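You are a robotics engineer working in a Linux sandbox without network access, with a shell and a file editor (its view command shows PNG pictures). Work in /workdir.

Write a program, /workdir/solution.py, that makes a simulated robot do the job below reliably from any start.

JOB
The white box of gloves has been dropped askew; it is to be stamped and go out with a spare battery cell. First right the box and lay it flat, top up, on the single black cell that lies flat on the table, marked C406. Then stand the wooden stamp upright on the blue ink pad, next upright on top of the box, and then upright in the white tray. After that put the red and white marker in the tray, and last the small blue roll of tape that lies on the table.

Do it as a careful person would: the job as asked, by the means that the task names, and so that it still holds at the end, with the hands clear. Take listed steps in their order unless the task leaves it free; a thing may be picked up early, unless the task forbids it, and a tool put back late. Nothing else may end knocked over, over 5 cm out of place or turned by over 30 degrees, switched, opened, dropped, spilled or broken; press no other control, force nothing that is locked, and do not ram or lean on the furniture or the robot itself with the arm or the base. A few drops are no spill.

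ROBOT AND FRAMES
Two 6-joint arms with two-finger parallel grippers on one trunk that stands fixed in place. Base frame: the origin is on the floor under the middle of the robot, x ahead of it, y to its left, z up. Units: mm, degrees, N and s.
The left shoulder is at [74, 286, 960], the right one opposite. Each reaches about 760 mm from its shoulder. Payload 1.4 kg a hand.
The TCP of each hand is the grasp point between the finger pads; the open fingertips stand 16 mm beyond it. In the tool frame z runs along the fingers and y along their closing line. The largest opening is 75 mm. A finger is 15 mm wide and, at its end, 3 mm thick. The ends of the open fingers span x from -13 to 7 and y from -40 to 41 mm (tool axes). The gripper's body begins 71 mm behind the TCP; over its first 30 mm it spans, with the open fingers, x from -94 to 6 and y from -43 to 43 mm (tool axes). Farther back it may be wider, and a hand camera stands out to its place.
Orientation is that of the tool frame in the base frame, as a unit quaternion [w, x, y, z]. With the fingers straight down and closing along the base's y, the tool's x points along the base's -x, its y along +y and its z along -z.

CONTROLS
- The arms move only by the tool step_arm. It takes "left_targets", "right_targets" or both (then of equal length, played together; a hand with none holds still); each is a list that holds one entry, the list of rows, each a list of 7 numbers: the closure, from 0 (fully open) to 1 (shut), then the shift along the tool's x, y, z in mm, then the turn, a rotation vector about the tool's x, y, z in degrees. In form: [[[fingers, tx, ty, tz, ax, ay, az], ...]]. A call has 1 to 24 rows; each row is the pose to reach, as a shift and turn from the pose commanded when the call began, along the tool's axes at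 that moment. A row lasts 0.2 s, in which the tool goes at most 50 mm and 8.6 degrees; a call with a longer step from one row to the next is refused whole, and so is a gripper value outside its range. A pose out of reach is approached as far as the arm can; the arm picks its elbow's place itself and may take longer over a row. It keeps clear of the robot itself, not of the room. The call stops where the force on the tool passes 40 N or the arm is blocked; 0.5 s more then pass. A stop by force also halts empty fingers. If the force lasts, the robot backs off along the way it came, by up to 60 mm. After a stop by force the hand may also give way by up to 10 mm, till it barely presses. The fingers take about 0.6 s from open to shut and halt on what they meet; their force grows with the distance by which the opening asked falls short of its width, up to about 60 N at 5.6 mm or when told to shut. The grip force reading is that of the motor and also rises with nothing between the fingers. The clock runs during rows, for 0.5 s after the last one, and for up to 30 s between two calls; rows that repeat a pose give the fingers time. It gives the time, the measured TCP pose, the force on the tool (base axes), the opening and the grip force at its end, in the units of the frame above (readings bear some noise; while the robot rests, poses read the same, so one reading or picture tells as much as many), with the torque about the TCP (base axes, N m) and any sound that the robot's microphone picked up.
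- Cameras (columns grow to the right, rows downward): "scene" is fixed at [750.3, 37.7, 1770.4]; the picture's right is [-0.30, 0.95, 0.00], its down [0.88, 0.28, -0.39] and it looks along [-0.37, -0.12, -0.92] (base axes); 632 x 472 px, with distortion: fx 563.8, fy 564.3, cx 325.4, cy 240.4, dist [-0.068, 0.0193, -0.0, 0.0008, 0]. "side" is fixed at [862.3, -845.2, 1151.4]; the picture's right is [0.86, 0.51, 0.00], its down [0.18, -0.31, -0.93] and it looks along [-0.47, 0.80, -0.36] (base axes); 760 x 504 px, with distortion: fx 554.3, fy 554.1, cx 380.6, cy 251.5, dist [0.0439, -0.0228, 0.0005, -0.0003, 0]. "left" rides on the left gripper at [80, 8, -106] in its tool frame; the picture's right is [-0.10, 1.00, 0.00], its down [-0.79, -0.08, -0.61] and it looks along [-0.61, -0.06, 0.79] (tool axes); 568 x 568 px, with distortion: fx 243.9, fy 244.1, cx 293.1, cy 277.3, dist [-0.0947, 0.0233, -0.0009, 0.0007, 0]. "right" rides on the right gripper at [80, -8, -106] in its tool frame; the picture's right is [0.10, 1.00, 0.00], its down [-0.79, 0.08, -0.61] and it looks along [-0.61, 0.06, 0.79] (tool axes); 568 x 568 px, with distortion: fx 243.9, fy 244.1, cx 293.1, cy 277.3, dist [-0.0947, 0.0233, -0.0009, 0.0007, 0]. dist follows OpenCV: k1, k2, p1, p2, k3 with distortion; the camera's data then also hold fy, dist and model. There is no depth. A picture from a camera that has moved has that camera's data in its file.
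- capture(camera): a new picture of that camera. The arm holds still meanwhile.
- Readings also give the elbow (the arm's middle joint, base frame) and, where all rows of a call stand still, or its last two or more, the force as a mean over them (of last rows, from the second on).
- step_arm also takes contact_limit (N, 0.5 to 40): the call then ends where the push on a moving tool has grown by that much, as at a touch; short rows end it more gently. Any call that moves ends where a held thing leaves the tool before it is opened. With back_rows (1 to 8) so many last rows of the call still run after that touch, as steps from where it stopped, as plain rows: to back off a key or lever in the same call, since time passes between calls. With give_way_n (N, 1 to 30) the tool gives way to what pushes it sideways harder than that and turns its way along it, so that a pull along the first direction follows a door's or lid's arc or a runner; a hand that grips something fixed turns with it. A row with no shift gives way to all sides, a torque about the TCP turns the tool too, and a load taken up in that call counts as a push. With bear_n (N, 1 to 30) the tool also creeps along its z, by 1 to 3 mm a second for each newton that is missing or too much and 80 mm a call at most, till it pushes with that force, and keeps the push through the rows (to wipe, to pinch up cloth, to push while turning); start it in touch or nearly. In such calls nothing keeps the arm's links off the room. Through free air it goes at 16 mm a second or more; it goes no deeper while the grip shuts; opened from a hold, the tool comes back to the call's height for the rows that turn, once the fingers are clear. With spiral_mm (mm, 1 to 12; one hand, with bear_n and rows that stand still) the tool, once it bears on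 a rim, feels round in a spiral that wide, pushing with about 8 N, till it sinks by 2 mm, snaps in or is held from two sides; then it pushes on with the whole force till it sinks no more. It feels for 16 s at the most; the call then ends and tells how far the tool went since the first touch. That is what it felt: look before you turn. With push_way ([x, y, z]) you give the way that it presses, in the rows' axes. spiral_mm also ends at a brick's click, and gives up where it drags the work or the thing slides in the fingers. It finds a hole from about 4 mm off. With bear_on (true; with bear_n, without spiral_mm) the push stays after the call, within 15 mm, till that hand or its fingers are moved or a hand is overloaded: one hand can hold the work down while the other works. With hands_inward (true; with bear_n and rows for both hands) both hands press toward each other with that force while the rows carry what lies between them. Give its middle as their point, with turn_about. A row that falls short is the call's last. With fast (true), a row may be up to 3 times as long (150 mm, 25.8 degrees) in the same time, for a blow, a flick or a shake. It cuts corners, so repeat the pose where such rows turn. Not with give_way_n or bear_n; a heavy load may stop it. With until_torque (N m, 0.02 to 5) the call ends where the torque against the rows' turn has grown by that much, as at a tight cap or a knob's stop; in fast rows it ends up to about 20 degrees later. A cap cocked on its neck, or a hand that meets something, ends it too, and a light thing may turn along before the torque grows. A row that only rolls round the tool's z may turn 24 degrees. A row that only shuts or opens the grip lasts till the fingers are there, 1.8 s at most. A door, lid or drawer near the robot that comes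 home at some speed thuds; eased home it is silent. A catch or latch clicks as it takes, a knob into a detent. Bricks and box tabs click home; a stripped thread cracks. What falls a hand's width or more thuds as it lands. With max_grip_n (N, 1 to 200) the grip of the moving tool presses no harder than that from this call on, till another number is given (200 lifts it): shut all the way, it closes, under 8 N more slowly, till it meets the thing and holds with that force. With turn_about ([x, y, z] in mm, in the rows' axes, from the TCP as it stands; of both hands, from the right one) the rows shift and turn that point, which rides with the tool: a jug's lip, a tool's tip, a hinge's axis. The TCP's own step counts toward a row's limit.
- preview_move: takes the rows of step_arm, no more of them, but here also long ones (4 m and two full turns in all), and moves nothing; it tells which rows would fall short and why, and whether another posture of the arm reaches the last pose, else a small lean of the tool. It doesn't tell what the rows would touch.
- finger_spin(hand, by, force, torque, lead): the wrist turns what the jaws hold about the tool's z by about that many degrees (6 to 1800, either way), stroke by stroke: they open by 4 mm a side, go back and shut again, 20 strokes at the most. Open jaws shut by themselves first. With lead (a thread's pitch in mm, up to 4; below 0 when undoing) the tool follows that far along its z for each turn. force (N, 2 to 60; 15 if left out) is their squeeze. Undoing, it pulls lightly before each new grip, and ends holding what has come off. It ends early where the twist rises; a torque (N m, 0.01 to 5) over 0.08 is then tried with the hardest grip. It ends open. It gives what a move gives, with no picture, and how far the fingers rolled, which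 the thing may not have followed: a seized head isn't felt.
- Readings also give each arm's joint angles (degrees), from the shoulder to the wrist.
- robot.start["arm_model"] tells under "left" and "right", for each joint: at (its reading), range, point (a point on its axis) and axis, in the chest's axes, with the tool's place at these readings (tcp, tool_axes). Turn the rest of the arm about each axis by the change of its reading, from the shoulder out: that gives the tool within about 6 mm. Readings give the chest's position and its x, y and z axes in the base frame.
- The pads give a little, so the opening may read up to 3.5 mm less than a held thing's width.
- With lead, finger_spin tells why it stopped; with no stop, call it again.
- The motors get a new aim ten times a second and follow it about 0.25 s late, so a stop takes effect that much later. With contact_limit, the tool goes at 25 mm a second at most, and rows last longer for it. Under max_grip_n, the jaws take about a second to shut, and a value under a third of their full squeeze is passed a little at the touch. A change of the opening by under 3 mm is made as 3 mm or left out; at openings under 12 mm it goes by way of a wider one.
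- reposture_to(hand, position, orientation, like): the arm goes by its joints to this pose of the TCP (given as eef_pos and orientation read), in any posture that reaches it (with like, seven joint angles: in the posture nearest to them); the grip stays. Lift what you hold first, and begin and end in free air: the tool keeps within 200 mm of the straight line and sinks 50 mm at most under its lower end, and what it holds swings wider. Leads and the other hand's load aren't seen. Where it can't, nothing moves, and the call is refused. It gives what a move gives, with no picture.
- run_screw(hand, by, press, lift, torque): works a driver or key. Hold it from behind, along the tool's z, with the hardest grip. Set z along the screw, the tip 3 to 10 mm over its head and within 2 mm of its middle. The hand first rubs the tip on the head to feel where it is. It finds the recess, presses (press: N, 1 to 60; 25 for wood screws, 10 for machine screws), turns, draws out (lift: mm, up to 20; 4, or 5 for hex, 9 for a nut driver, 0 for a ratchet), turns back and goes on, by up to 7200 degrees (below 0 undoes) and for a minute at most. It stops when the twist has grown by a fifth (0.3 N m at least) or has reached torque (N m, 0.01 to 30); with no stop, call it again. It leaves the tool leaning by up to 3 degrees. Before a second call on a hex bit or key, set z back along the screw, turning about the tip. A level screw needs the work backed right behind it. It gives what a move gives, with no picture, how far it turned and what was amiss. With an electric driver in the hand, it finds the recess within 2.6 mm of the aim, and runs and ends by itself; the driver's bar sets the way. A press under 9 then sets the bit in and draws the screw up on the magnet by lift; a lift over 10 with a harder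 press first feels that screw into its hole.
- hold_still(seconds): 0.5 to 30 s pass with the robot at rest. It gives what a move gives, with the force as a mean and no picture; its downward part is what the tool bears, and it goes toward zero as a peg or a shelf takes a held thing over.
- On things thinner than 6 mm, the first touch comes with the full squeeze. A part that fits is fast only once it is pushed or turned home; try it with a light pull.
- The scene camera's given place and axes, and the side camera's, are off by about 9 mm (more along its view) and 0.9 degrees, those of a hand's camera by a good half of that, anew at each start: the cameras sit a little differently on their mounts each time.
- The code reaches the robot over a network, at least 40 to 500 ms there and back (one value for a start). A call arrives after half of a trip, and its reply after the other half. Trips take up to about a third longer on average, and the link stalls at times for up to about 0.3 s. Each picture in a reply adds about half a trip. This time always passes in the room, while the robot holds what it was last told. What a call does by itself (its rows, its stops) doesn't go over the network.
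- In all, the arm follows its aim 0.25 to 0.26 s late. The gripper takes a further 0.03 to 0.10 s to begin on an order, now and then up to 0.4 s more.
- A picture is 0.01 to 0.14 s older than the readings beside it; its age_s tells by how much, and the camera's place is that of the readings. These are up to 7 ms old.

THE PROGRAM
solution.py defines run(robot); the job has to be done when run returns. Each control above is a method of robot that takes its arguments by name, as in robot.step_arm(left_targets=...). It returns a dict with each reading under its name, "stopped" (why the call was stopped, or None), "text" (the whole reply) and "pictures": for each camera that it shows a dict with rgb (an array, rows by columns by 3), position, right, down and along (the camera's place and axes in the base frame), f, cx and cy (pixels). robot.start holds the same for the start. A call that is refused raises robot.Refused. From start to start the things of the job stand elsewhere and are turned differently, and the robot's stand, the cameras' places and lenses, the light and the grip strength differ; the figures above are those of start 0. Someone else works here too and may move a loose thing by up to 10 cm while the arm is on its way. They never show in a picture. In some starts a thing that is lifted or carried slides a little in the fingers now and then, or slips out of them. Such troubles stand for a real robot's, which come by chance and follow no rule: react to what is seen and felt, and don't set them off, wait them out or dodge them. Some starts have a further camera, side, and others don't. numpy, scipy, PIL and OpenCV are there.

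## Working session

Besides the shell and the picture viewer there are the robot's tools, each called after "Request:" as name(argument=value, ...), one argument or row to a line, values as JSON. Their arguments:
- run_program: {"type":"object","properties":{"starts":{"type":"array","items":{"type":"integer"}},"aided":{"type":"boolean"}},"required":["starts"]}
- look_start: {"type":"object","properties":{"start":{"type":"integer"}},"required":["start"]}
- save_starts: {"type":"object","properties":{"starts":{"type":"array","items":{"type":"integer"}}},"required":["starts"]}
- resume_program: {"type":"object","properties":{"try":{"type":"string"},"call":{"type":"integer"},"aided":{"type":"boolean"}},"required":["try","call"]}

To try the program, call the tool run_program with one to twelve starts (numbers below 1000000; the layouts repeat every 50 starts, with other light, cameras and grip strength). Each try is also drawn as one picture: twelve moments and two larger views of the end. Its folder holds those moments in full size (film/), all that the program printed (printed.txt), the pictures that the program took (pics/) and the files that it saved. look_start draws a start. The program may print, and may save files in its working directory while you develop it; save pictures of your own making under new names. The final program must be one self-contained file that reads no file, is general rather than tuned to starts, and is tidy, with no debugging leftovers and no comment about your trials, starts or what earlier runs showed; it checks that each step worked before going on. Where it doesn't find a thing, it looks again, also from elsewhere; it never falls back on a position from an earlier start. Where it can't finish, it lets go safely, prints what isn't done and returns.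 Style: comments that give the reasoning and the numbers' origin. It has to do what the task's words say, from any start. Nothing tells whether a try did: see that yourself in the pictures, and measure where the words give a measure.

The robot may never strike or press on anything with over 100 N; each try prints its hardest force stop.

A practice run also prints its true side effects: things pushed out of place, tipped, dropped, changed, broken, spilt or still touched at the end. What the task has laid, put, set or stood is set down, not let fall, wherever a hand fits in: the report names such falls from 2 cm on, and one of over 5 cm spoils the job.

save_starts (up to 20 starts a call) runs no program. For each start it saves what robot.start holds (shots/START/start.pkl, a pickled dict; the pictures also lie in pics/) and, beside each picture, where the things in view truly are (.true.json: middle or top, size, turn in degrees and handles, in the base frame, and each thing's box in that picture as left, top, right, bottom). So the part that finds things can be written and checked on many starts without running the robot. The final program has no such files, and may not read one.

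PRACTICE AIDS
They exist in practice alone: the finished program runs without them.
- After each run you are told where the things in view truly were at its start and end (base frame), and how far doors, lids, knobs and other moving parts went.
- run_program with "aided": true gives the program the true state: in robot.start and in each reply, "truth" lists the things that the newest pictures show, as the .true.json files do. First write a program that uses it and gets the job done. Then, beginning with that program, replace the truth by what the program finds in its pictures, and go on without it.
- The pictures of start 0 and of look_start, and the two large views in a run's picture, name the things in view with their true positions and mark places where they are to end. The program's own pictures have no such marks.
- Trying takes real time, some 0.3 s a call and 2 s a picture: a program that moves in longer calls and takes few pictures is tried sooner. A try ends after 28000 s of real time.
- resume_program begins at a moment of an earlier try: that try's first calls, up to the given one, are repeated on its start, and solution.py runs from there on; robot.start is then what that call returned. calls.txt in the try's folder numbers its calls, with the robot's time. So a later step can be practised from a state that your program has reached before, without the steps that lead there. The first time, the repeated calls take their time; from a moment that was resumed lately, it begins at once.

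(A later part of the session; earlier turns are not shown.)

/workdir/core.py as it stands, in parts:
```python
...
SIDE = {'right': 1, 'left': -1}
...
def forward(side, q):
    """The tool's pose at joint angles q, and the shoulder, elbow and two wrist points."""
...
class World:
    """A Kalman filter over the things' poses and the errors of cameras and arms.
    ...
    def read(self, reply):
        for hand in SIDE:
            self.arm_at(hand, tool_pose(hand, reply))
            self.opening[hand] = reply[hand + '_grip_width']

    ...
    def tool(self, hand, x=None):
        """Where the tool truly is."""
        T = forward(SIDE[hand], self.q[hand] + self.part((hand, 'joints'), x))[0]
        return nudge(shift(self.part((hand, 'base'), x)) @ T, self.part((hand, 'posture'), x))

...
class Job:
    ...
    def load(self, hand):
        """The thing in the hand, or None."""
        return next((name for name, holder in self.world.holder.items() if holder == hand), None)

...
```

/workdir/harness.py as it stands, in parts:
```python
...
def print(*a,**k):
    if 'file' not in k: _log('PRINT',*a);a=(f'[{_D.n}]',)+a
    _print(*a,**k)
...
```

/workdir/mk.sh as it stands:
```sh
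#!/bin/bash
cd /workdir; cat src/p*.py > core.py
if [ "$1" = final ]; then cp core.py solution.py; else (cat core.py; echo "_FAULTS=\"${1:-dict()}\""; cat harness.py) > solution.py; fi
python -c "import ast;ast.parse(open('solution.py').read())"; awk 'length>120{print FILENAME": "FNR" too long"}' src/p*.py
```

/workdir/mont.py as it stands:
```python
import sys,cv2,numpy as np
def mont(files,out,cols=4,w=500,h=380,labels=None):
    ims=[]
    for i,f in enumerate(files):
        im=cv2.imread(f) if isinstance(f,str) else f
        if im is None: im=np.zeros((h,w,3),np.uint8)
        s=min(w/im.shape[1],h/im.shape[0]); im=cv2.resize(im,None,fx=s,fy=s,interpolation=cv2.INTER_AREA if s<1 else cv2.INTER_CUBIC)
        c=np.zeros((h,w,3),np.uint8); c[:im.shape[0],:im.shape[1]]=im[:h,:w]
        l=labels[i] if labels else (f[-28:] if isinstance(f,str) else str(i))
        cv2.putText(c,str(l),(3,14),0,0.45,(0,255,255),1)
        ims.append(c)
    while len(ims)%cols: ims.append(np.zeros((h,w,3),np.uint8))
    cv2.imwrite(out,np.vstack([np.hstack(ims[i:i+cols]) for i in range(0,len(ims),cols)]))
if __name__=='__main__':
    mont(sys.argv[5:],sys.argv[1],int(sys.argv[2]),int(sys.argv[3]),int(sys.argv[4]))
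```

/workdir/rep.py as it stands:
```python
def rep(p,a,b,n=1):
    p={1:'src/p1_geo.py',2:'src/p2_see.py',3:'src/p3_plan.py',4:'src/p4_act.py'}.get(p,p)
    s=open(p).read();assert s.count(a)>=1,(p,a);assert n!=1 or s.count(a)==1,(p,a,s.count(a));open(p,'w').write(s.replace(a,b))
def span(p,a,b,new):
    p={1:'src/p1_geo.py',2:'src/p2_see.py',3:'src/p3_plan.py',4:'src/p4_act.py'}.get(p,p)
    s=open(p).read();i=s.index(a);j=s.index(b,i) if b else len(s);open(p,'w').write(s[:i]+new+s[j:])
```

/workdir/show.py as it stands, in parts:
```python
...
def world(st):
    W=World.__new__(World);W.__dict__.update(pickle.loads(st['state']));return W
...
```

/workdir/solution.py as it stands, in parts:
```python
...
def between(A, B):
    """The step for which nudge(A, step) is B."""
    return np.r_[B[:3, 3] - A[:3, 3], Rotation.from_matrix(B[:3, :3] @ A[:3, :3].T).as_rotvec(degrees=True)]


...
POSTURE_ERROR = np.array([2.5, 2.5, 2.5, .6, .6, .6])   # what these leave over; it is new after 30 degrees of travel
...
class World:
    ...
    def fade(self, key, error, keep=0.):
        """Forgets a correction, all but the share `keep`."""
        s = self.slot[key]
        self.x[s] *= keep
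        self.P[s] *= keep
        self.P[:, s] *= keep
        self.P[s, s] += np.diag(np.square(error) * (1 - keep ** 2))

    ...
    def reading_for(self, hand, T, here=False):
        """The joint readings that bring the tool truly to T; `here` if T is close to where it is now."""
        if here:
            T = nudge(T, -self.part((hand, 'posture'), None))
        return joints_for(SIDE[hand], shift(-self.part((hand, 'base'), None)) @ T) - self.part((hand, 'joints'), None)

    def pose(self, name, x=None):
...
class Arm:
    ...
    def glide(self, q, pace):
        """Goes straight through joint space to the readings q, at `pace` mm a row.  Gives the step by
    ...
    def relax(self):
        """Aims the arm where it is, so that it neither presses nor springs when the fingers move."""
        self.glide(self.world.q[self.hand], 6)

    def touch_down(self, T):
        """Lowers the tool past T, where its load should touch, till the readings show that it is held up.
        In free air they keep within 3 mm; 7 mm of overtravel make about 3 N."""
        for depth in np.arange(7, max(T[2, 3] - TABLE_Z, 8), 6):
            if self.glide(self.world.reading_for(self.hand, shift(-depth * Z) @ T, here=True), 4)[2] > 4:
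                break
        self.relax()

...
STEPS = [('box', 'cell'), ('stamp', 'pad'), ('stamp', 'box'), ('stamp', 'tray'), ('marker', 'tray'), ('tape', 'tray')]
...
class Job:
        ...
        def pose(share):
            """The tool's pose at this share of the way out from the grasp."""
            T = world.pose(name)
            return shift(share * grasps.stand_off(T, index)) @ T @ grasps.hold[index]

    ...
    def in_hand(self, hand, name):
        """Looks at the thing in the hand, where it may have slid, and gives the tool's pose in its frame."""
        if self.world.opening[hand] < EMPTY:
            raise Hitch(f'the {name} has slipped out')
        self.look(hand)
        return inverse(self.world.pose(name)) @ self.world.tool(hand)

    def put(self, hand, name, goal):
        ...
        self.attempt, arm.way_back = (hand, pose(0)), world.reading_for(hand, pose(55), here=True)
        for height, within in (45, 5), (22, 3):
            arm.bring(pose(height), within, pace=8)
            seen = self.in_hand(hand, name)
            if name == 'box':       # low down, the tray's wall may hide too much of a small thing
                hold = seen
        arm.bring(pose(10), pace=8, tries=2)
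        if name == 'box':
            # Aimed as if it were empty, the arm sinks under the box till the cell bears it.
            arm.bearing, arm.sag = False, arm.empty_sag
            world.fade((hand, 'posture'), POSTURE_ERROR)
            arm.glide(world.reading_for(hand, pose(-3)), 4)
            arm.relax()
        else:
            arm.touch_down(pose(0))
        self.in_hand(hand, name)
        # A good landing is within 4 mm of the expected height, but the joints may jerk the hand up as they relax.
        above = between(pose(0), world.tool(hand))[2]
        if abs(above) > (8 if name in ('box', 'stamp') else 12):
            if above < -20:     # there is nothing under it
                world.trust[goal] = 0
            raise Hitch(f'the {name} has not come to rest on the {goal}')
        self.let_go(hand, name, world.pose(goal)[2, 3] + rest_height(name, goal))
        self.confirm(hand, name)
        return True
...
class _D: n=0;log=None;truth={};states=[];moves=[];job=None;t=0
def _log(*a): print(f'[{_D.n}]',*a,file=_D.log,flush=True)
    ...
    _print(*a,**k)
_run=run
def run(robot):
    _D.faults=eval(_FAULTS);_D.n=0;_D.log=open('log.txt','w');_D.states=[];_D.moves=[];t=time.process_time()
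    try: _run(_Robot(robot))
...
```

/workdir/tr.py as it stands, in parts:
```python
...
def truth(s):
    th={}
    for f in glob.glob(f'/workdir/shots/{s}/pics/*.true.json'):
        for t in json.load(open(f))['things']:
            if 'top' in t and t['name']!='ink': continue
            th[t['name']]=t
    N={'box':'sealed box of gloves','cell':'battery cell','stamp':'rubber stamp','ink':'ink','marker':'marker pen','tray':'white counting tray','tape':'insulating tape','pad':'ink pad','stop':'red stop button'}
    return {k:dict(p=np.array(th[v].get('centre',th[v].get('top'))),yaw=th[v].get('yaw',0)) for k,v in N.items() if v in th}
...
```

```bash
cd /workdir && cat > tcp.py <<'EOF'
import sys,glob,json,numpy as np
np.set_printoptions(precision=1,suppress=True,linewidth=200)
d=sys.argv[1];a,b=int(sys.argv[2]),int(sys.argv[3])
for f in sorted(glob.glob(d+'/pics/*.json')):
    n=int(f.split('/')[-1][:3])
    if a<=n<=b:
        j=json.load(open(f));print(f.split('/')[-1],np.array(j['position'])+133*np.array(j['along']) if 'scene' not in f else '',np.array(j['right'])*57.3 if 'scene' not in f else '')
EOF
python tcp.py runs/044_start7146 28 100; echo; python tcp.py runs/044_start7100 28 112; sed -n 1,60p runs/045_start7146/log.txt | cut -c1-220
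```

```text
031_right.json [597.7  17.6 838.8] [-7.9  7.1 56.3]
034_right.json [599.5  15.9 790.9] [-7.8  7.  56.3]
037_right.json [600.   23.  793.4] [-8.4  7.1 56.2]
042_right.json [595.5  39.9 792.3] [-7.7  7.3 56.3]
047_right.json [594.   51.5 791.8] [-8.4  7.2 56.2]
052_right.json [595.6  52.5 849.3] [-8.1  7.1 56.3]
058_scene.json  
059_right.json [ 566.  -336.7  854.1] [-3.9 10.9 56.1]
062_scene.json  
063_right.json [ 541.7 -335.4  853.8] [-0.1  9.5 56.5]
065_right.json [ 541.8 -339.1  844. ] [ 0.1  6.7 56.9]
068_right.json [ 542.9 -334.1  818.5] [-1.9  9.2 56.5]
074_right.json [ 548.7 -335.4  807.8] [-4.2  9.5 56.3]
077_scene.json  
078_right.json [ 542.5 -339.9  850. ] [ 0.3  6.8 56.9]
080_scene.json  
081_right.json [ 565.7 -343.7  848.7] [-3.2  6.9 56.8]
083_right.json [ 566.6 -341.6  840. ] [-4.2  5.8 56.8]
085_right.json [ 566.9 -339.9  817.7] [-4.9  7.1 56.7]
090_right.json [ 571.1 -342.6  799.7] [-6.   6.4 56.6]
094_right.json [ 553.  -374.2  797.6] [-5.7  6.7 56.6]
100_right.json [445.6   5.7 881.4] [45.6 34.6  2.2]

035_right.json [ 599.1 -176.6  845.1] [  4.6  -4.6 -56.9]
037_right.json [ 597.9 -172.3  799.6] [  4.6  -4.2 -57. ]
040_right.json [ 595.9 -160.6  799.4] [  4.6  -3.9 -57. ]
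042_right.json [ 593.9 -146.6  802.3] [  5.4  -3.9 -56.9]
047_right.json [ 593.6 -140.7  801.2] [  4.3  -4.2 -57. ]
051_right.json [ 593.8 -138.7  859.4] [  6.   -4.5 -56.8]
055_scene.json  
056_right.json [ 602.7 -438.9  860.5] [  0.5  -7.1 -56.9]
058_right.json [ 603.4 -441.1  847.5] [  1.1  -5.3 -57. ]
061_right.json [ 604.5 -439.   824.4] [  1.2  -5.7 -57. ]
067_right.json [ 607.1 -440.1  816. ] [  3.3  -7.3 -56.7]
070_scene.json  
071_right.json [ 604.5 -440.5  856.8] [  1.2  -5.5 -57. ]
073_scene.json  
074_right.json [ 632.9 -437.5  857.4] [  3.   -4.8 -57. ]
076_right.json [ 630.8 -437.5  841.5] [  3.5  -4.1 -57. ]
079_right.json [ 633.2 -435.1  821.9] [  3.4  -4.5 -57. ]
083_right.json [ 636.5 -437.2  814.3] [  5.7  -7.2 -56.6]
087_scene.json  
088_right.json [ 633.9 -440.3  852.2] [  3.4  -4.4 -57. ]
090_scene.json  
091_right.json [ 586.8 -439.9  859.6] [  3.   -4.  -57.1]
093_right.json [ 587.1 -440.1  847.6] [  3.1  -4.6 -57. ]
095_right.json [ 589.4 -440.4  822.7] [  2.5  -3.9 -57.1]
100_right.json [ 591.1 -441.2  811.1] [  4.   -6.  -56.8]
103_right.json [ 578.1 -475.5  811.4] [  4.   -6.3 -56.8]
111_right.json [381.  -83.3 887.7] [-56.2 -11.   -1.2]
[4] look scene 5.0s box97 con100 pad100 sta100 mar100 tap100 cel100 tra100 MOVED ['box', 'console', 'pad', 'stamp', 'marker', 'tape', 'cell', 'tray'] d 0.0 0.0 err pad4 mar4 tap5 cel7
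[6] look right 0.9s box93 con92 pad95 sta98 cel96  d 8.1 3.7 err mar4 tap4 cel5
[8] look right 1.2s box87 sta100 mar81 tap90 cel100  d 4.4 0.7 err cel4
[10] look right 1.0s box90 pad93 sta100 cel99  d 1.2 0.2 err mar4 cel4
[14] look left 1.3s box93 con98 pad95 sta96 mar91 tap100 cel98 tra94  d 2.5 1.1 err cel4
[16] look left 1.1s box94 pad89 sta99 cel97  d 3.5 0.5 err cel4
[18] look left 1.1s box94 con97 sta100 cel98  d 1.7 0.5 err cel4
[20] PLAN box cell 7.0s (6.1, 'right', 529, array([-86.1,  41. ,  32. ]), array([-12.,   0.]), 0)
[20] BARE box cell 9.1s (4.8, 'right', 334, array([-81.,  47.,  32.]), array([-12.,   0.]), 10)
[24] look right 0.9s box94 sta62 tap67 cel97  d 3.6 0.9 err cel4
[26]  bring 2 miss [0.2 1.  0.5] 0.5 z 794
[27] look right 1.2s box93 sta73 cel80  d 1.1 0.4 err cel4
[28]  bring 1 miss [ 0.3 -0.1  0.4] 0.4 z 794
[29] look right 1.0s box94 sta64 tap54  d 0.2 0.2 err cel4
[30]  bring 1 miss [-0.5 -0.5 -0.6] 0.3 z 794
[31] look right 1.1s box94 sta63 tap59  d 0.8 0.2 err cel4
[32]  bring 1 miss [-0.5 -0.4 -0.5] 0.1 z 794
[34] look right 1.5s box86 sta60 tap56  d 1.2 0.1 err cel4
[36]  bring 1 miss [ 2.7 -0.5 -1.3] 0.8 z 849
[37] look right 0.7s sta90 tap95 tra94 box90  d 2.1 0.8 err cel4 held box (array([551., 155., 843.]), -83.0, 1) est tilt 1 w 66.1
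[41] look scene 0.8s con100 pad100 sta100 mar98 tap100 cel100 tra100 box99  d 0.0 0.0 err  held box (array([ 587., -231.,  858.]), -111.0, 1) est tilt 2 w 66.1
[42] look right 1.1s cel99 tra71 box93  d 2.7 1.1 err  held box (array([ 587., -231.,  858.]), -111.0, 1) est tilt 1 w 66.1
[43]  bring 1 miss [-1.1  1.  -1.9] 0.6 z 843
[44] look right 1.1s cel99 tra76 box93  d 3.0 0.8 err box5 held box (array([ 585., -230.,  839.]), -110.0, 1) est tilt 1 w 65.8
[45]  bring 1 miss [-0.3  0.5 -0.3] 0.4 z 820
[46] look right 1.2s cel96 tra60 box96  d 1.3 1.0 err box4 held box (array([ 586., -231.,  817.]), -110.0, 0) est tilt 1 w 65.8
[47]  bring 1 miss [-0.3  0.2 -0.6] 0.4 z 808
[50] look right 2.6s pad19 cel100 tra53 box95  d 2.7 0.4 err  held box (array([ 587., -231.,  798.]), -110.0, 0) est tilt 1 w 65.8
[53] look right 0.7s box93 pad49 cel100 tra63  d 2.8 0.6 err box4 cel4
[53] PLAN stamp pad 0.6s (0.5, 'right', 446, array([-4.8,  8.2, 43.5]), array([0., 0.]), 180)
[59] look right 0.7s box92 pad97 sta100 cel95 tra98  d 1.4 0.4 err cel4
[62]  bring 3 miss [ 1.3  0.3 -0.4] 0.4 z 824
[63] look right 1.2s pad96 sta100 cel100 tra97  d 1.2 0.2 err box4 cel4
[64]  bring 1 miss [-0.9  0.7  1.8] 0.2 z 799
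[65] look right 1.1s pad95 sta99 tra96  d 1.9 0.1 err box4 cel4
[66]  bring 1 miss [1.3 0.4 1.1] 0.2 z 780
[68] look right 0.7s pad95 sta99 tra95  d 1.1 0.3 err box4 cel4
[70]  bring 1 miss [-1.7 -2.1 -3.8] 0.7 z 835
[71] look right 0.9s pad97 cel100 tra97 sta100  d 0.9 0.2 err box4 cel5 held stamp (array([439.,  -5., 806.]), 0.0, 1) est tilt 1 w 29.7
[73] look scene 1.4s box100 con100 pad100 mar100 tap100 cel100 tra100 sta98  d 0.0 0.0 err cel4 held stamp (array([ 352., -206.,  829.]), 19.0, 1) est tilt 1 w 29.7
[74] look right 0.9s box95 pad97 cel100 sta99  d 0.3 0.1 err  held stamp (array([ 352., -206.,  829.]), 19.0, 1) est tilt 1 w 29.7
[75]  bring 1 miss [-0.6  0.2 -0.9] 0.4 z 842
[76] look right 1.2s box95 pad97 cel100 sta100  d 0.3 0.2 err  held stamp (array([ 346., -205.,  816.]), 18.0, 1) est tilt 0 w 29.7
[77]  bring 1 miss [-0.9 -0.2  0.2] 0.3 z 819
[78] look right 1.1s box93 pad98 cel100 sta91  d 0.3 0.1 err  held stamp (array([ 345., -205.,  794.]), 18.0, 1) est tilt 0 w 29.7
[79]  bring 1 miss [ 0.5 -0.2 -0.2] 0.3 z 807
[82] look right 1.2s box95 pad95 cel100 sta96  d 1.5 0.4 err  held stamp (array([ 347., -206.,  773.]), 18.0, 1) est tilt 0 w 29.7
[85] look right 1.3s box95 pad96 sta100 cel100  d 0.3 0.1 err 
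[85] PLAN stamp box 0.5s (0.6, 'right', 450, array([ 0.5, -0.9, 41.2]), array([0., 0.]), -15)
[88] look right 0.8s box91 pad81 sta98 cel100  d 1.1 0.3 err 
[91]  bring 3 miss [-0.7  0.3 -1.6] 0.2 z 836
[92] look right 1.0s box93 pad71 sta99 cel100  d 0.8 0.1 err 
[95]  bring 3 miss [-2.2 -0.7 -2.7] 0.6 z 811
[96] look right 1.4s box92 pad68 sta85 cel100  d 0.3 0.1 err 
[97]  bring 1 miss [ 0.7 -0.4 -0.6] 0.3 z 792
[99] look right 1.9s box94 pad67 sta86 cel100  d 0.1 0.2 err 
[101]  bring 1 miss [-0.5 -0.2  0.9] 0.4 z 847
[102] look right 1.7s box95 pad67 cel100 sta92  d 1.0 0.2 err  held stamp (array([ 345., -205.,  829.]), 18.0, 0) est tilt 1 w 29.1
[105] look scene 1.3s box100 con100 pad100 mar100 tap100 cel100 tra100 sta96  d 0.0 0.0 err  held stamp (array([ 582., -230.,  923.]), 55.0, 1) est tilt 1 w 29.1
[106] look right 1.9s box98 cel50 sta85  d 3.0 0.5 err  held stamp (array([ 582., -231.,  923.]), 55.0, 1) est tilt 1 w 29.1
```

View /workdir/v/a.png

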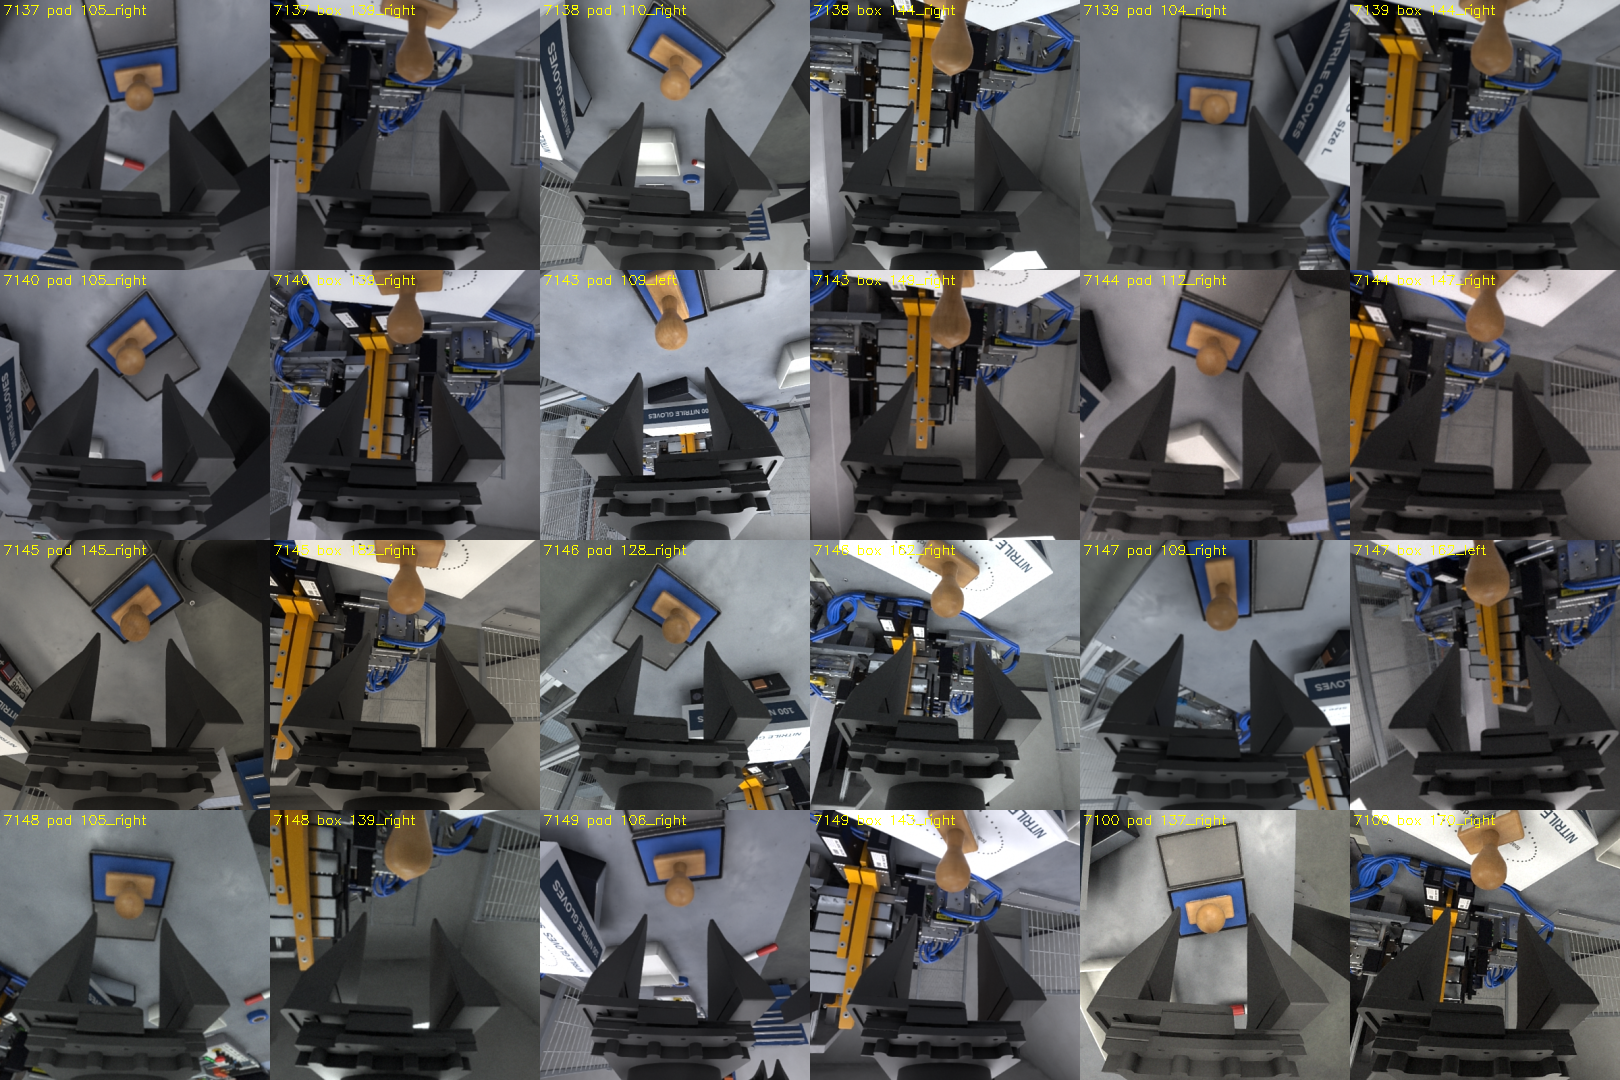

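```bash
cd /workdir && python mont.py v/a.png 4 400 400 runs/044_start7146/pics/{037,042,047,052,068,074,085,090}_right.png runs/044_start7100/pics/{061,067,083,100}_right.png; sed -n 20,36p runs/045_start7100/log.txt | cut -c1-200; python tcp.py runs/045_start7100 36 70
```

```text
[39] look right 0.8s con84 tra88 box88  d 2.0 0.1 err  held box (array([549., -45., 846.]), -83.0, 1) est tilt 2 w 64.7
[42] look scene 1.4s con98 pad100 sta100 mar97 tap100 cel86 tra100 box93  d 0.0 0.0 err  held box (array([ 609., -333.,  851.]), -111.0, 1) est tilt 1 w 64.7
[43] look right 1.5s cel97 box84  d 4.8 1.6 err box4 held box (array([ 610., -333.,  851.]), -111.0, 1) est tilt 2 w 64.7
[44]  bring 1 miss [ 0.2 -1.  -0.1] 0.7 z 844
[45] look right 0.8s cel98 box82  d 1.3 0.5 err box5 held box (array([ 609., -332.,  839.]), -111.0, 2) est tilt 1 w 64.7
[46]  bring 1 miss [-0.3  1.1  0.4] 0.5 z 821
[47] look right 0.8s cel100 box81  d 1.7 0.5 err box4 held box (array([ 609., -332.,  816.]), -111.0, 1) est tilt 0 w 64.7
[48]  bring 1 miss [-0.9 -0.6 -0.2] 0.4 z 809
[51] look right 2.3s cel100 box71  d 1.2 0.5 err  held box (array([ 608., -332.,  799.]), -110.0, 1) est tilt 1 w 64.7
[54] look right 1.6s box91 cel100  d 3.3 0.6 err box4
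[54] PLAN stamp pad 0.5s (0.5, 'right', 114, array([ -3.9, -14.7,  47.9]), array([0., 0.]), 180)
[60] look right 1.2s box100 con96 pad95 sta100 mar91 tra97  d 3.0 0.2 err 
[61]  bring 1 miss [-0.2 -0.9 -0.4] 0.3 z 825
[62] look right 0.7s con100 pad96 sta99 mar90 tra99  d 0.5 0.2 err 
[63]  bring 1 miss [ 0.3 -0.5  0.3] 0.4 z 800
[64] look right 1.2s pad98 sta100 mar96 tra99  d 0.5 0.2 err 
[65]  bring 1 miss [-0.4 -0.4  1.2] 0.3 z 781
037_right.json [ 597.6 -171.9  799.1] [  4.3  -4.2 -57. ]
040_right.json [ 596.  -160.2  799.3] [  5.   -4.2 -56.9]
042_right.json [ 593.6 -147.4  801.7] [  5.   -3.9 -56.9]
047_right.json [ 593.1 -140.2  800.6] [  4.4  -4.3 -57. ]
051_right.json [ 593.7 -138.1  858.7] [  6.   -4.8 -56.8]
055_scene.json  
056_right.json [ 603.2 -439.6  862.5] [  1.3  -7.4 -56.8]
058_right.json [ 602.5 -441.8  847.1] [  0.9  -5.8 -57. ]
061_right.json [ 603.  -439.5  824.1] [  1.1  -5.5 -57. ]
065_right.json [ 605.  -440.7  808.7] [  2.2  -7.3 -56.8]
069_right.json [ 593.3 -476.1  809.2] [  2.2  -7.8 -56.7]
```

View /workdir/v/a.png

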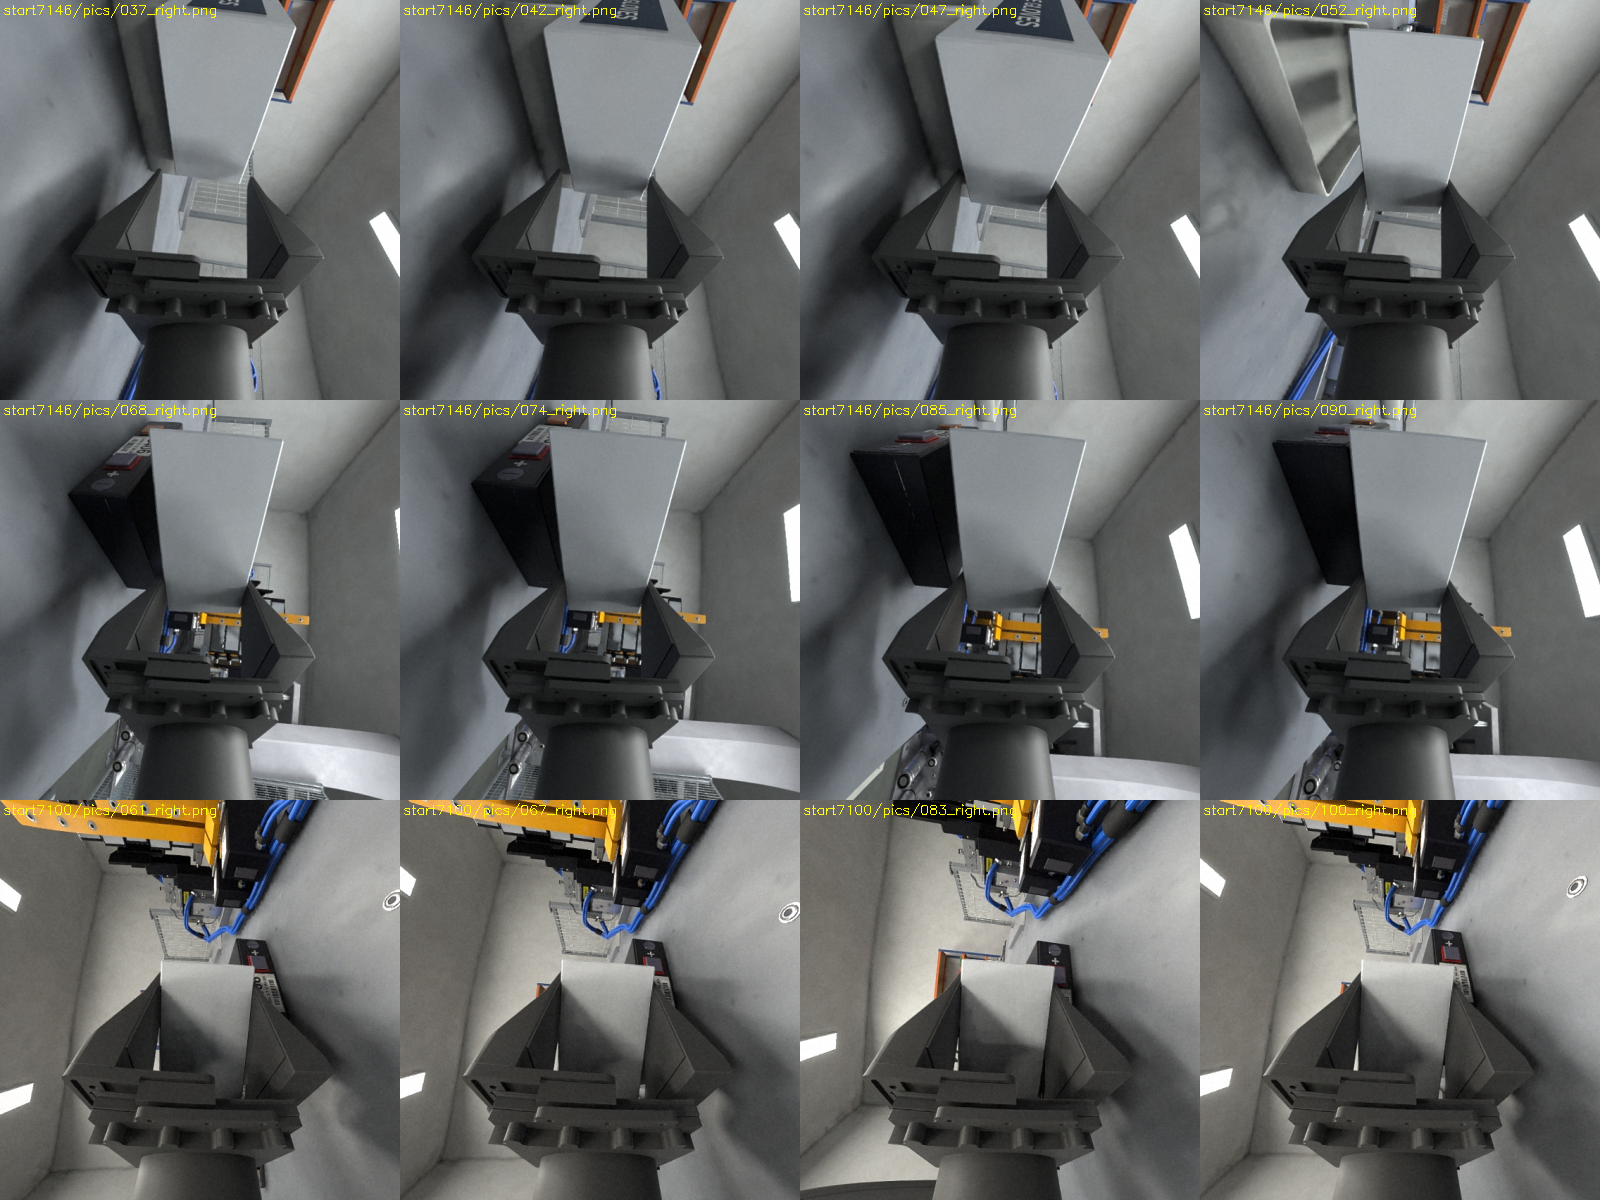

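```bash
cd /workdir && export OMP_NUM_THREADS=1 OPENBLAS_NUM_THREADS=1 && cat > t61.py <<'EOF'
import sys,glob,pickle,re
from core import *
np.set_printoptions(precision=1,suppress=True,linewidth=220)
for d in sorted(sum([glob.glob(f'runs/{r}_*') for r in sys.argv[1:]],[])):
    try: S,M=pickle.load(open(d+'/states.pkl','rb'))
    except Exception as e: continue
    L=open(d+'/log.txt').read().split('\n')
    looks={s['n']:i for i,s in enumerate(S) if s['cam'] in SIDE}
    B=[m for m in M if m[6].get('box')==m[1]]
    for i in range(2,len(B)):
        m=B[i];n=m[0];side=SIDE[m[1]]
        f=lambda q:forward(side,q)[0]
        # the unloading glide: the aim drops by the bending
        if n+2 in looks and i+1<len(B) and B[i+1][0]==n+1 and B[i-1][0]==n-1 and abs(m[4]-m[2])[3:].max()>1.2 and f(m[3])[2,3]<835:
            z0,z1,z2=(f(q)[2,3] for q in (m[3],m[5],B[i+1][5]))
            a1,a2=f(m[4])[2,3],f(B[i+1][4])[2,3]
            s=S[looks[n+2]];t=s['truth'].get('box')
            W=World.__new__(World);W.__dict__=pickle.loads(s['state']);pre=W.tool(m[1])[2,3]
            k=looks[n+2]+1
            nxt=[x for x in S[k:] if x['cam'] in SIDE][0]
            sag=B[i+1][4]-m[5]
            print(d[5:].ljust(15),m[1][0],'drop %.1f relax %+.1f aim-read %.1f %.1f'%(z1-z0,z2-z1,a1-z1,a2-z2),'tool z %.0f'%pre,'truth',t and (t[0][2],t[2]),'sag',sag,'dq',B[i+1][5]-m[5])
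EOF
python t61.py 039 041 042 045
```

```text
039_start2034   r drop -11.1 relax +0.4 aim-read -5.9 1.4 tool z 799 truth (np.float64(799.0), 1) sag [ 0.1 -0.  -0.1 -0.6 -0.1  0.3] dq [ 0.1 -0.1  0.1  0.1  0.   0. ]
039_start2041   r drop -6.6 relax +0.5 aim-read -11.9 2.1 tool z 803 truth (np.float64(799.0), 2) sag [ 0.  -0.3 -0.1  0.1 -0.1 -0.1] dq [ 0.   0.1  0.1 -0.6  0.1 -0.4]
039_start3012   r drop -13.4 relax +0.7 aim-read -4.8 1.6 tool z 799 truth (np.float64(797.0), 0) sag [-0.2 -0.2 -0.  -0.1 -0.1 -0.1] dq [-0.1 -0.2  0.1  0.1 -0.  -0.2]
039_start3034   r drop -9.3 relax +0.0 aim-read -6.3 1.7 tool z 798 truth (np.float64(798.0), 0) sag [ 0.1 -0.1 -0.1 -0.2 -0.1  0.1] dq [ 0.1 -0.1  0.   0.3  0.1  0.2]
039_start3041   r drop -11.5 relax +0.6 aim-read -8.1 1.0 tool z 800 truth (np.float64(798.0), 0) sag [ 0.  -0.2 -0.3  0.7  0.1  0.5] dq [-0.1 -0.   0.  -0.3  0.  -0.2]
039_start3042   r drop -1.6 relax +0.1 aim-read 5.9 1.8 tool z 802 truth (np.float64(799.0), 1) sag [-0.  -0.4  0.4  0.   0.  -0. ] dq [ 0.  0. -0. -0. -0. -0.]
041_start4001   r drop -13.2 relax +0.2 aim-read -5.3 0.3 tool z 797 truth (np.float64(798.0), 1) sag [ 0.1  0.3 -0.4 -0.6  0.2  0.6] dq [ 0.1  0.  -0.2  0.2 -0.2 -0.1]
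041_start4002   r drop -6.1 relax +0.1 aim-read -1.4 1.6 tool z 799 truth (np.float64(798.0), 0) sag [-0.  -0.2  0.   0.1  0.  -0.1] dq [ 0.  -0.  -0.2  0.4 -0.2 -0.2]
041_start4003   r drop -9.6 relax +0.9 aim-read -7.7 2.0 tool z 796 truth (np.float64(799.0), 1) sag [ 0.  -0.2  0.1 -0.5  0.1  0.3] dq [ 0.  -0.2  0.1  0.1  0.  -0. ]
041_start4006   r drop -4.9 relax -0.2 aim-read 2.6 1.5 tool z 802 truth (np.float64(799.0), 1) sag [-0.1 -0.2 -0.1  0.2 -0.   0. ] dq [-0.1 -0.2  0.2  0.4  0.   0. ]
041_start4007   r drop -8.9 relax +0.4 aim-read -8.3 0.5 tool z 796 truth (np.float64(798.0), 1) sag [ 0.  -0.2 -0.1  0.5  0.2 -0.4] dq [-0.1 -0.2  0.1  0.2 -0.1 -0.3]
041_start4008   r drop -11.7 relax +0.9 aim-read -7.3 0.5 tool z 799 truth (np.float64(797.0), 0) sag [-0.1 -0.1 -0.2  0.2  0.1 -0.1] dq [-0.1 -0.1 -0.1 -0.  -0.2  0.1]
041_start4009   r drop -12.8 relax +0.4 aim-read -2.4 1.8 tool z 797 truth (np.float64(798.0), 0) sag [-0.  -0.3  0.  -0.1  0.1 -0.2] dq [ 0.1 -0.1  0.1  0.   0.1 -0.1]
041_start4010   r drop -8.8 relax +0.3 aim-read -5.6 0.1 tool z 797 truth (np.float64(798.0), 0) sag [-0.1  0.1 -0.5  0.3 -0.1 -0.2] dq [ 0. -0. -0.  0.  0.  0.]
041_start4011   r drop -8.0 relax +0.6 aim-read -9.0 0.3 tool z 797 truth (np.float64(798.0), 1) sag [-0.  -0.1 -0.   0.1 -0.1  0. ] dq [-0.  -0.  -0.   0.  -0.   0.2]
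041_start4013   r drop -12.7 relax +0.5 aim-read -5.6 2.1 tool z 798 truth (np.float64(797.0), 0) sag [-0.  -0.1 -0.3  0.   0.   0.2] dq [-0.   0.1 -0.2 -0.4  0.   0.4]
041_start4014   r drop -6.3 relax -0.4 aim-read 3.4 0.8 tool z 798 truth (np.float64(797.0), 0) sag [ 0.  -0.  -0.   0.   0.1 -0.3] dq [ 0.1  0.1 -0.1 -0.   0.1  0. ]
041_start4015   r drop -7.4 relax +0.1 aim-read -6.7 1.7 tool z 797 truth (np.float64(797.0), 0) sag [-0.  -0.1 -0.1 -0.2 -0.   0. ] dq [ 0.1  0.  -0.  -0.1 -0.  -0. ]
042_start4010   r drop -8.4 relax +0.4 aim-read -7.1 0.1 tool z 797 truth (np.float64(798.0), 1) sag [-0.2  0.2 -0.5 -0.1 -0.1 -0.3] dq [ 0.  -0.1 -0.   0.1  0.   0. ]
042_start4013   r drop -11.9 relax +0.6 aim-read -5.7 1.2 tool z 798 truth (np.float64(797.0), 0) sag [-0.  -0.1  0.  -0.4  0.1  0.1] dq [ 0.  -0.2  0.1  0.1  0.1 -0.1]
042_start4016   r drop -10.4 relax +0.4 aim-read -5.9 1.3 tool z 799 truth (np.float64(798.0), 1) sag [ 0.   0.1 -0.  -0.6 -0.1  0.1] dq [ 0.1 -0.   0.  -0.2  0.1  0.2]
042_start4017   r drop -8.5 relax +1.0 aim-read -8.3 2.3 tool z 802 truth (np.float64(798.0), 1) sag [ 0.  -0.3 -0.1  0.1 -0.1 -0.1] dq [-0.  -0.  -0.1 -0.1 -0.1  0.2]
042_start4018   r drop -3.1 relax +0.4 aim-read -11.4 1.8 tool z 803 truth (np.float64(799.0), 2) sag [-0.1 -0.4 -0.3  0.9 -0.1 -0.6] dq [ 0.  -0.1 -0.   0.2 -0.1 -0.1]
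042_start4018   r drop -2.9 relax +0.4 aim-read -8.8 1.8 tool z 800 truth (np.float64(798.0), 1) sag [-0.1 -0.4 -0.3  0.9 -0.1 -0.6] dq [ 0.   0.1 -0.1 -0.3 -0.1  0.4]
042_start4019   r drop -8.8 relax +0.4 aim-read -9.7 2.2 tool z 801 truth (np.float64(797.0), 0) sag [-0.  -0.2  0.1 -0.3 -0.   0.1] dq [ 0.   0.  -0.2  0.2 -0.1 -0.1]
042_start4020   r drop -7.9 relax +0.8 aim-read -7.4 2.5 tool z 799 truth (np.float64(798.0), 0) sag [ 0.  -0.4  0.2 -0.   0.1 -0.1] dq [ 0.1 -0.1 -0.   0.1 -0.1 -0. ]
042_start4021   r drop -13.1 relax +0.5 aim-read -4.2 1.6 tool z 796 truth (np.float64(797.0), 0) sag [ 0.  -0.2 -0.  -0.1  0.1  0. ] dq [-0.   0.  -0.3  0.2 -0.1 -0.1]
042_start4023   r drop -9.9 relax -0.1 aim-read -5.0 1.3 tool z 796 truth (np.float64(798.0), 0) sag [-0.1 -0.1 -0.2  0.  -0.  -0.3] dq [ 0.1 -0.   0.1 -0.2  0.2 -0.2]
042_start4024   l drop -11.0 relax +0.5 aim-read -9.9 -0.2 tool z 800 truth (np.float64(797.0), 0) sag [ 0.  -0.2 -0.1  0.9 -0.1  0.7] dq [ 0.  -0.1  0.   0.1  0.   0. ]
042_start4025   r drop -7.1 relax +0.4 aim-read -9.1 0.6 tool z 798 truth (np.float64(798.0), 1) sag [-0.  -0.2  0.2 -0.1  0.1 -0.1] dq [ 0.1 -0.   0.2 -0.5  0.2  0.3]
042_start4027   r drop -7.5 relax -0.3 aim-read 3.1 0.4 tool z 798 truth (np.float64(797.0), 0) sag [-0.   0.1 -0.1 -0.2  0.  -0. ] dq [-0.   0.   0.1 -0.2  0.1  0.2]
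045_start7100   r drop -4.8 relax +0.9 aim-read -11.7 0.3 tool z 803 truth (np.float64(799.0), 1) sag [-0.  -0.1  0.1 -0.3  0.2 -0. ] dq [ 0.1 -0.2  0.1  0.   0.1  0. ]
045_start7146   r drop -8.1 relax +0.4 aim-read -6.2 -0.1 tool z 797 truth (np.float64(798.0), 0) sag [-0.1 -0.1  0.1 -0.1  0.1 -0.3] dq [ 0.  -0.2  0.2 -0.   0.2 -0.1]
```

```bash
cd /workdir && python - <<'EOF'
from rep import *
rep(4,'''            # Aimed as if it were empty, the arm sinks under the box till the cell bears it.
            arm.bearing, arm.sag = False, arm.empty_sag
            world.fade((hand, 'posture'), POSTURE_ERROR)
            arm.glide(world.reading_for(hand, pose(-3)), 4)
            arm.relax()
        else:
            arm.touch_down(pose(0))
        self.in_hand(hand, name)
''','''            # Aimed as if it were empty, the arm sinks under the box till the cell bears it.  Where friction
            # still holds the hand up, with the box on its far edge, it is aimed lower.
            arm.bearing, arm.sag = False, arm.empty_sag
            world.fade((hand, 'posture'), POSTURE_ERROR)
            for depth in 3, 9, 15:
                arm.glide(world.reading_for(hand, pose(-depth)), 4)
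                arm.relax()
                self.in_hand(hand, name)
                if between(pose(0), world.tool(hand))[2] < 5:
                    break
        else:
            arm.touch_down(pose(0))
            self.in_hand(hand, name)
''')
EOF
./mk.sh && python - <<'EOF'
s=open('/workdir/solution.py').read()
s=s.replace("                if between(pose(0), world.tool(hand))[2] < 5:\n","                _log('LAND',depth,'above %.1f'%between(pose(0), world.tool(hand))[2],_D.truth.get('box'),_D.reply[hand+'_ft_force'])\n                if False:\n")
s=s.replace("_run=run\n","_run=run\nSTEPS=STEPS[:1]\n")
open('/workdir/solution.py','w').write(s)
EOF
grep -n "LAND\|STEPS=" solution.py
```

```text
1529:                _log('LAND',depth,'above %.1f'%between(pose(0), world.tool(hand))[2],_D.truth.get('box'),_D.reply[hand+'_ft_force'])
1723:        if not _D.faults['noland_'+goal]: _log('PRINT NOLAND',name,goal);return None
1734:STEPS=STEPS[:1]
```

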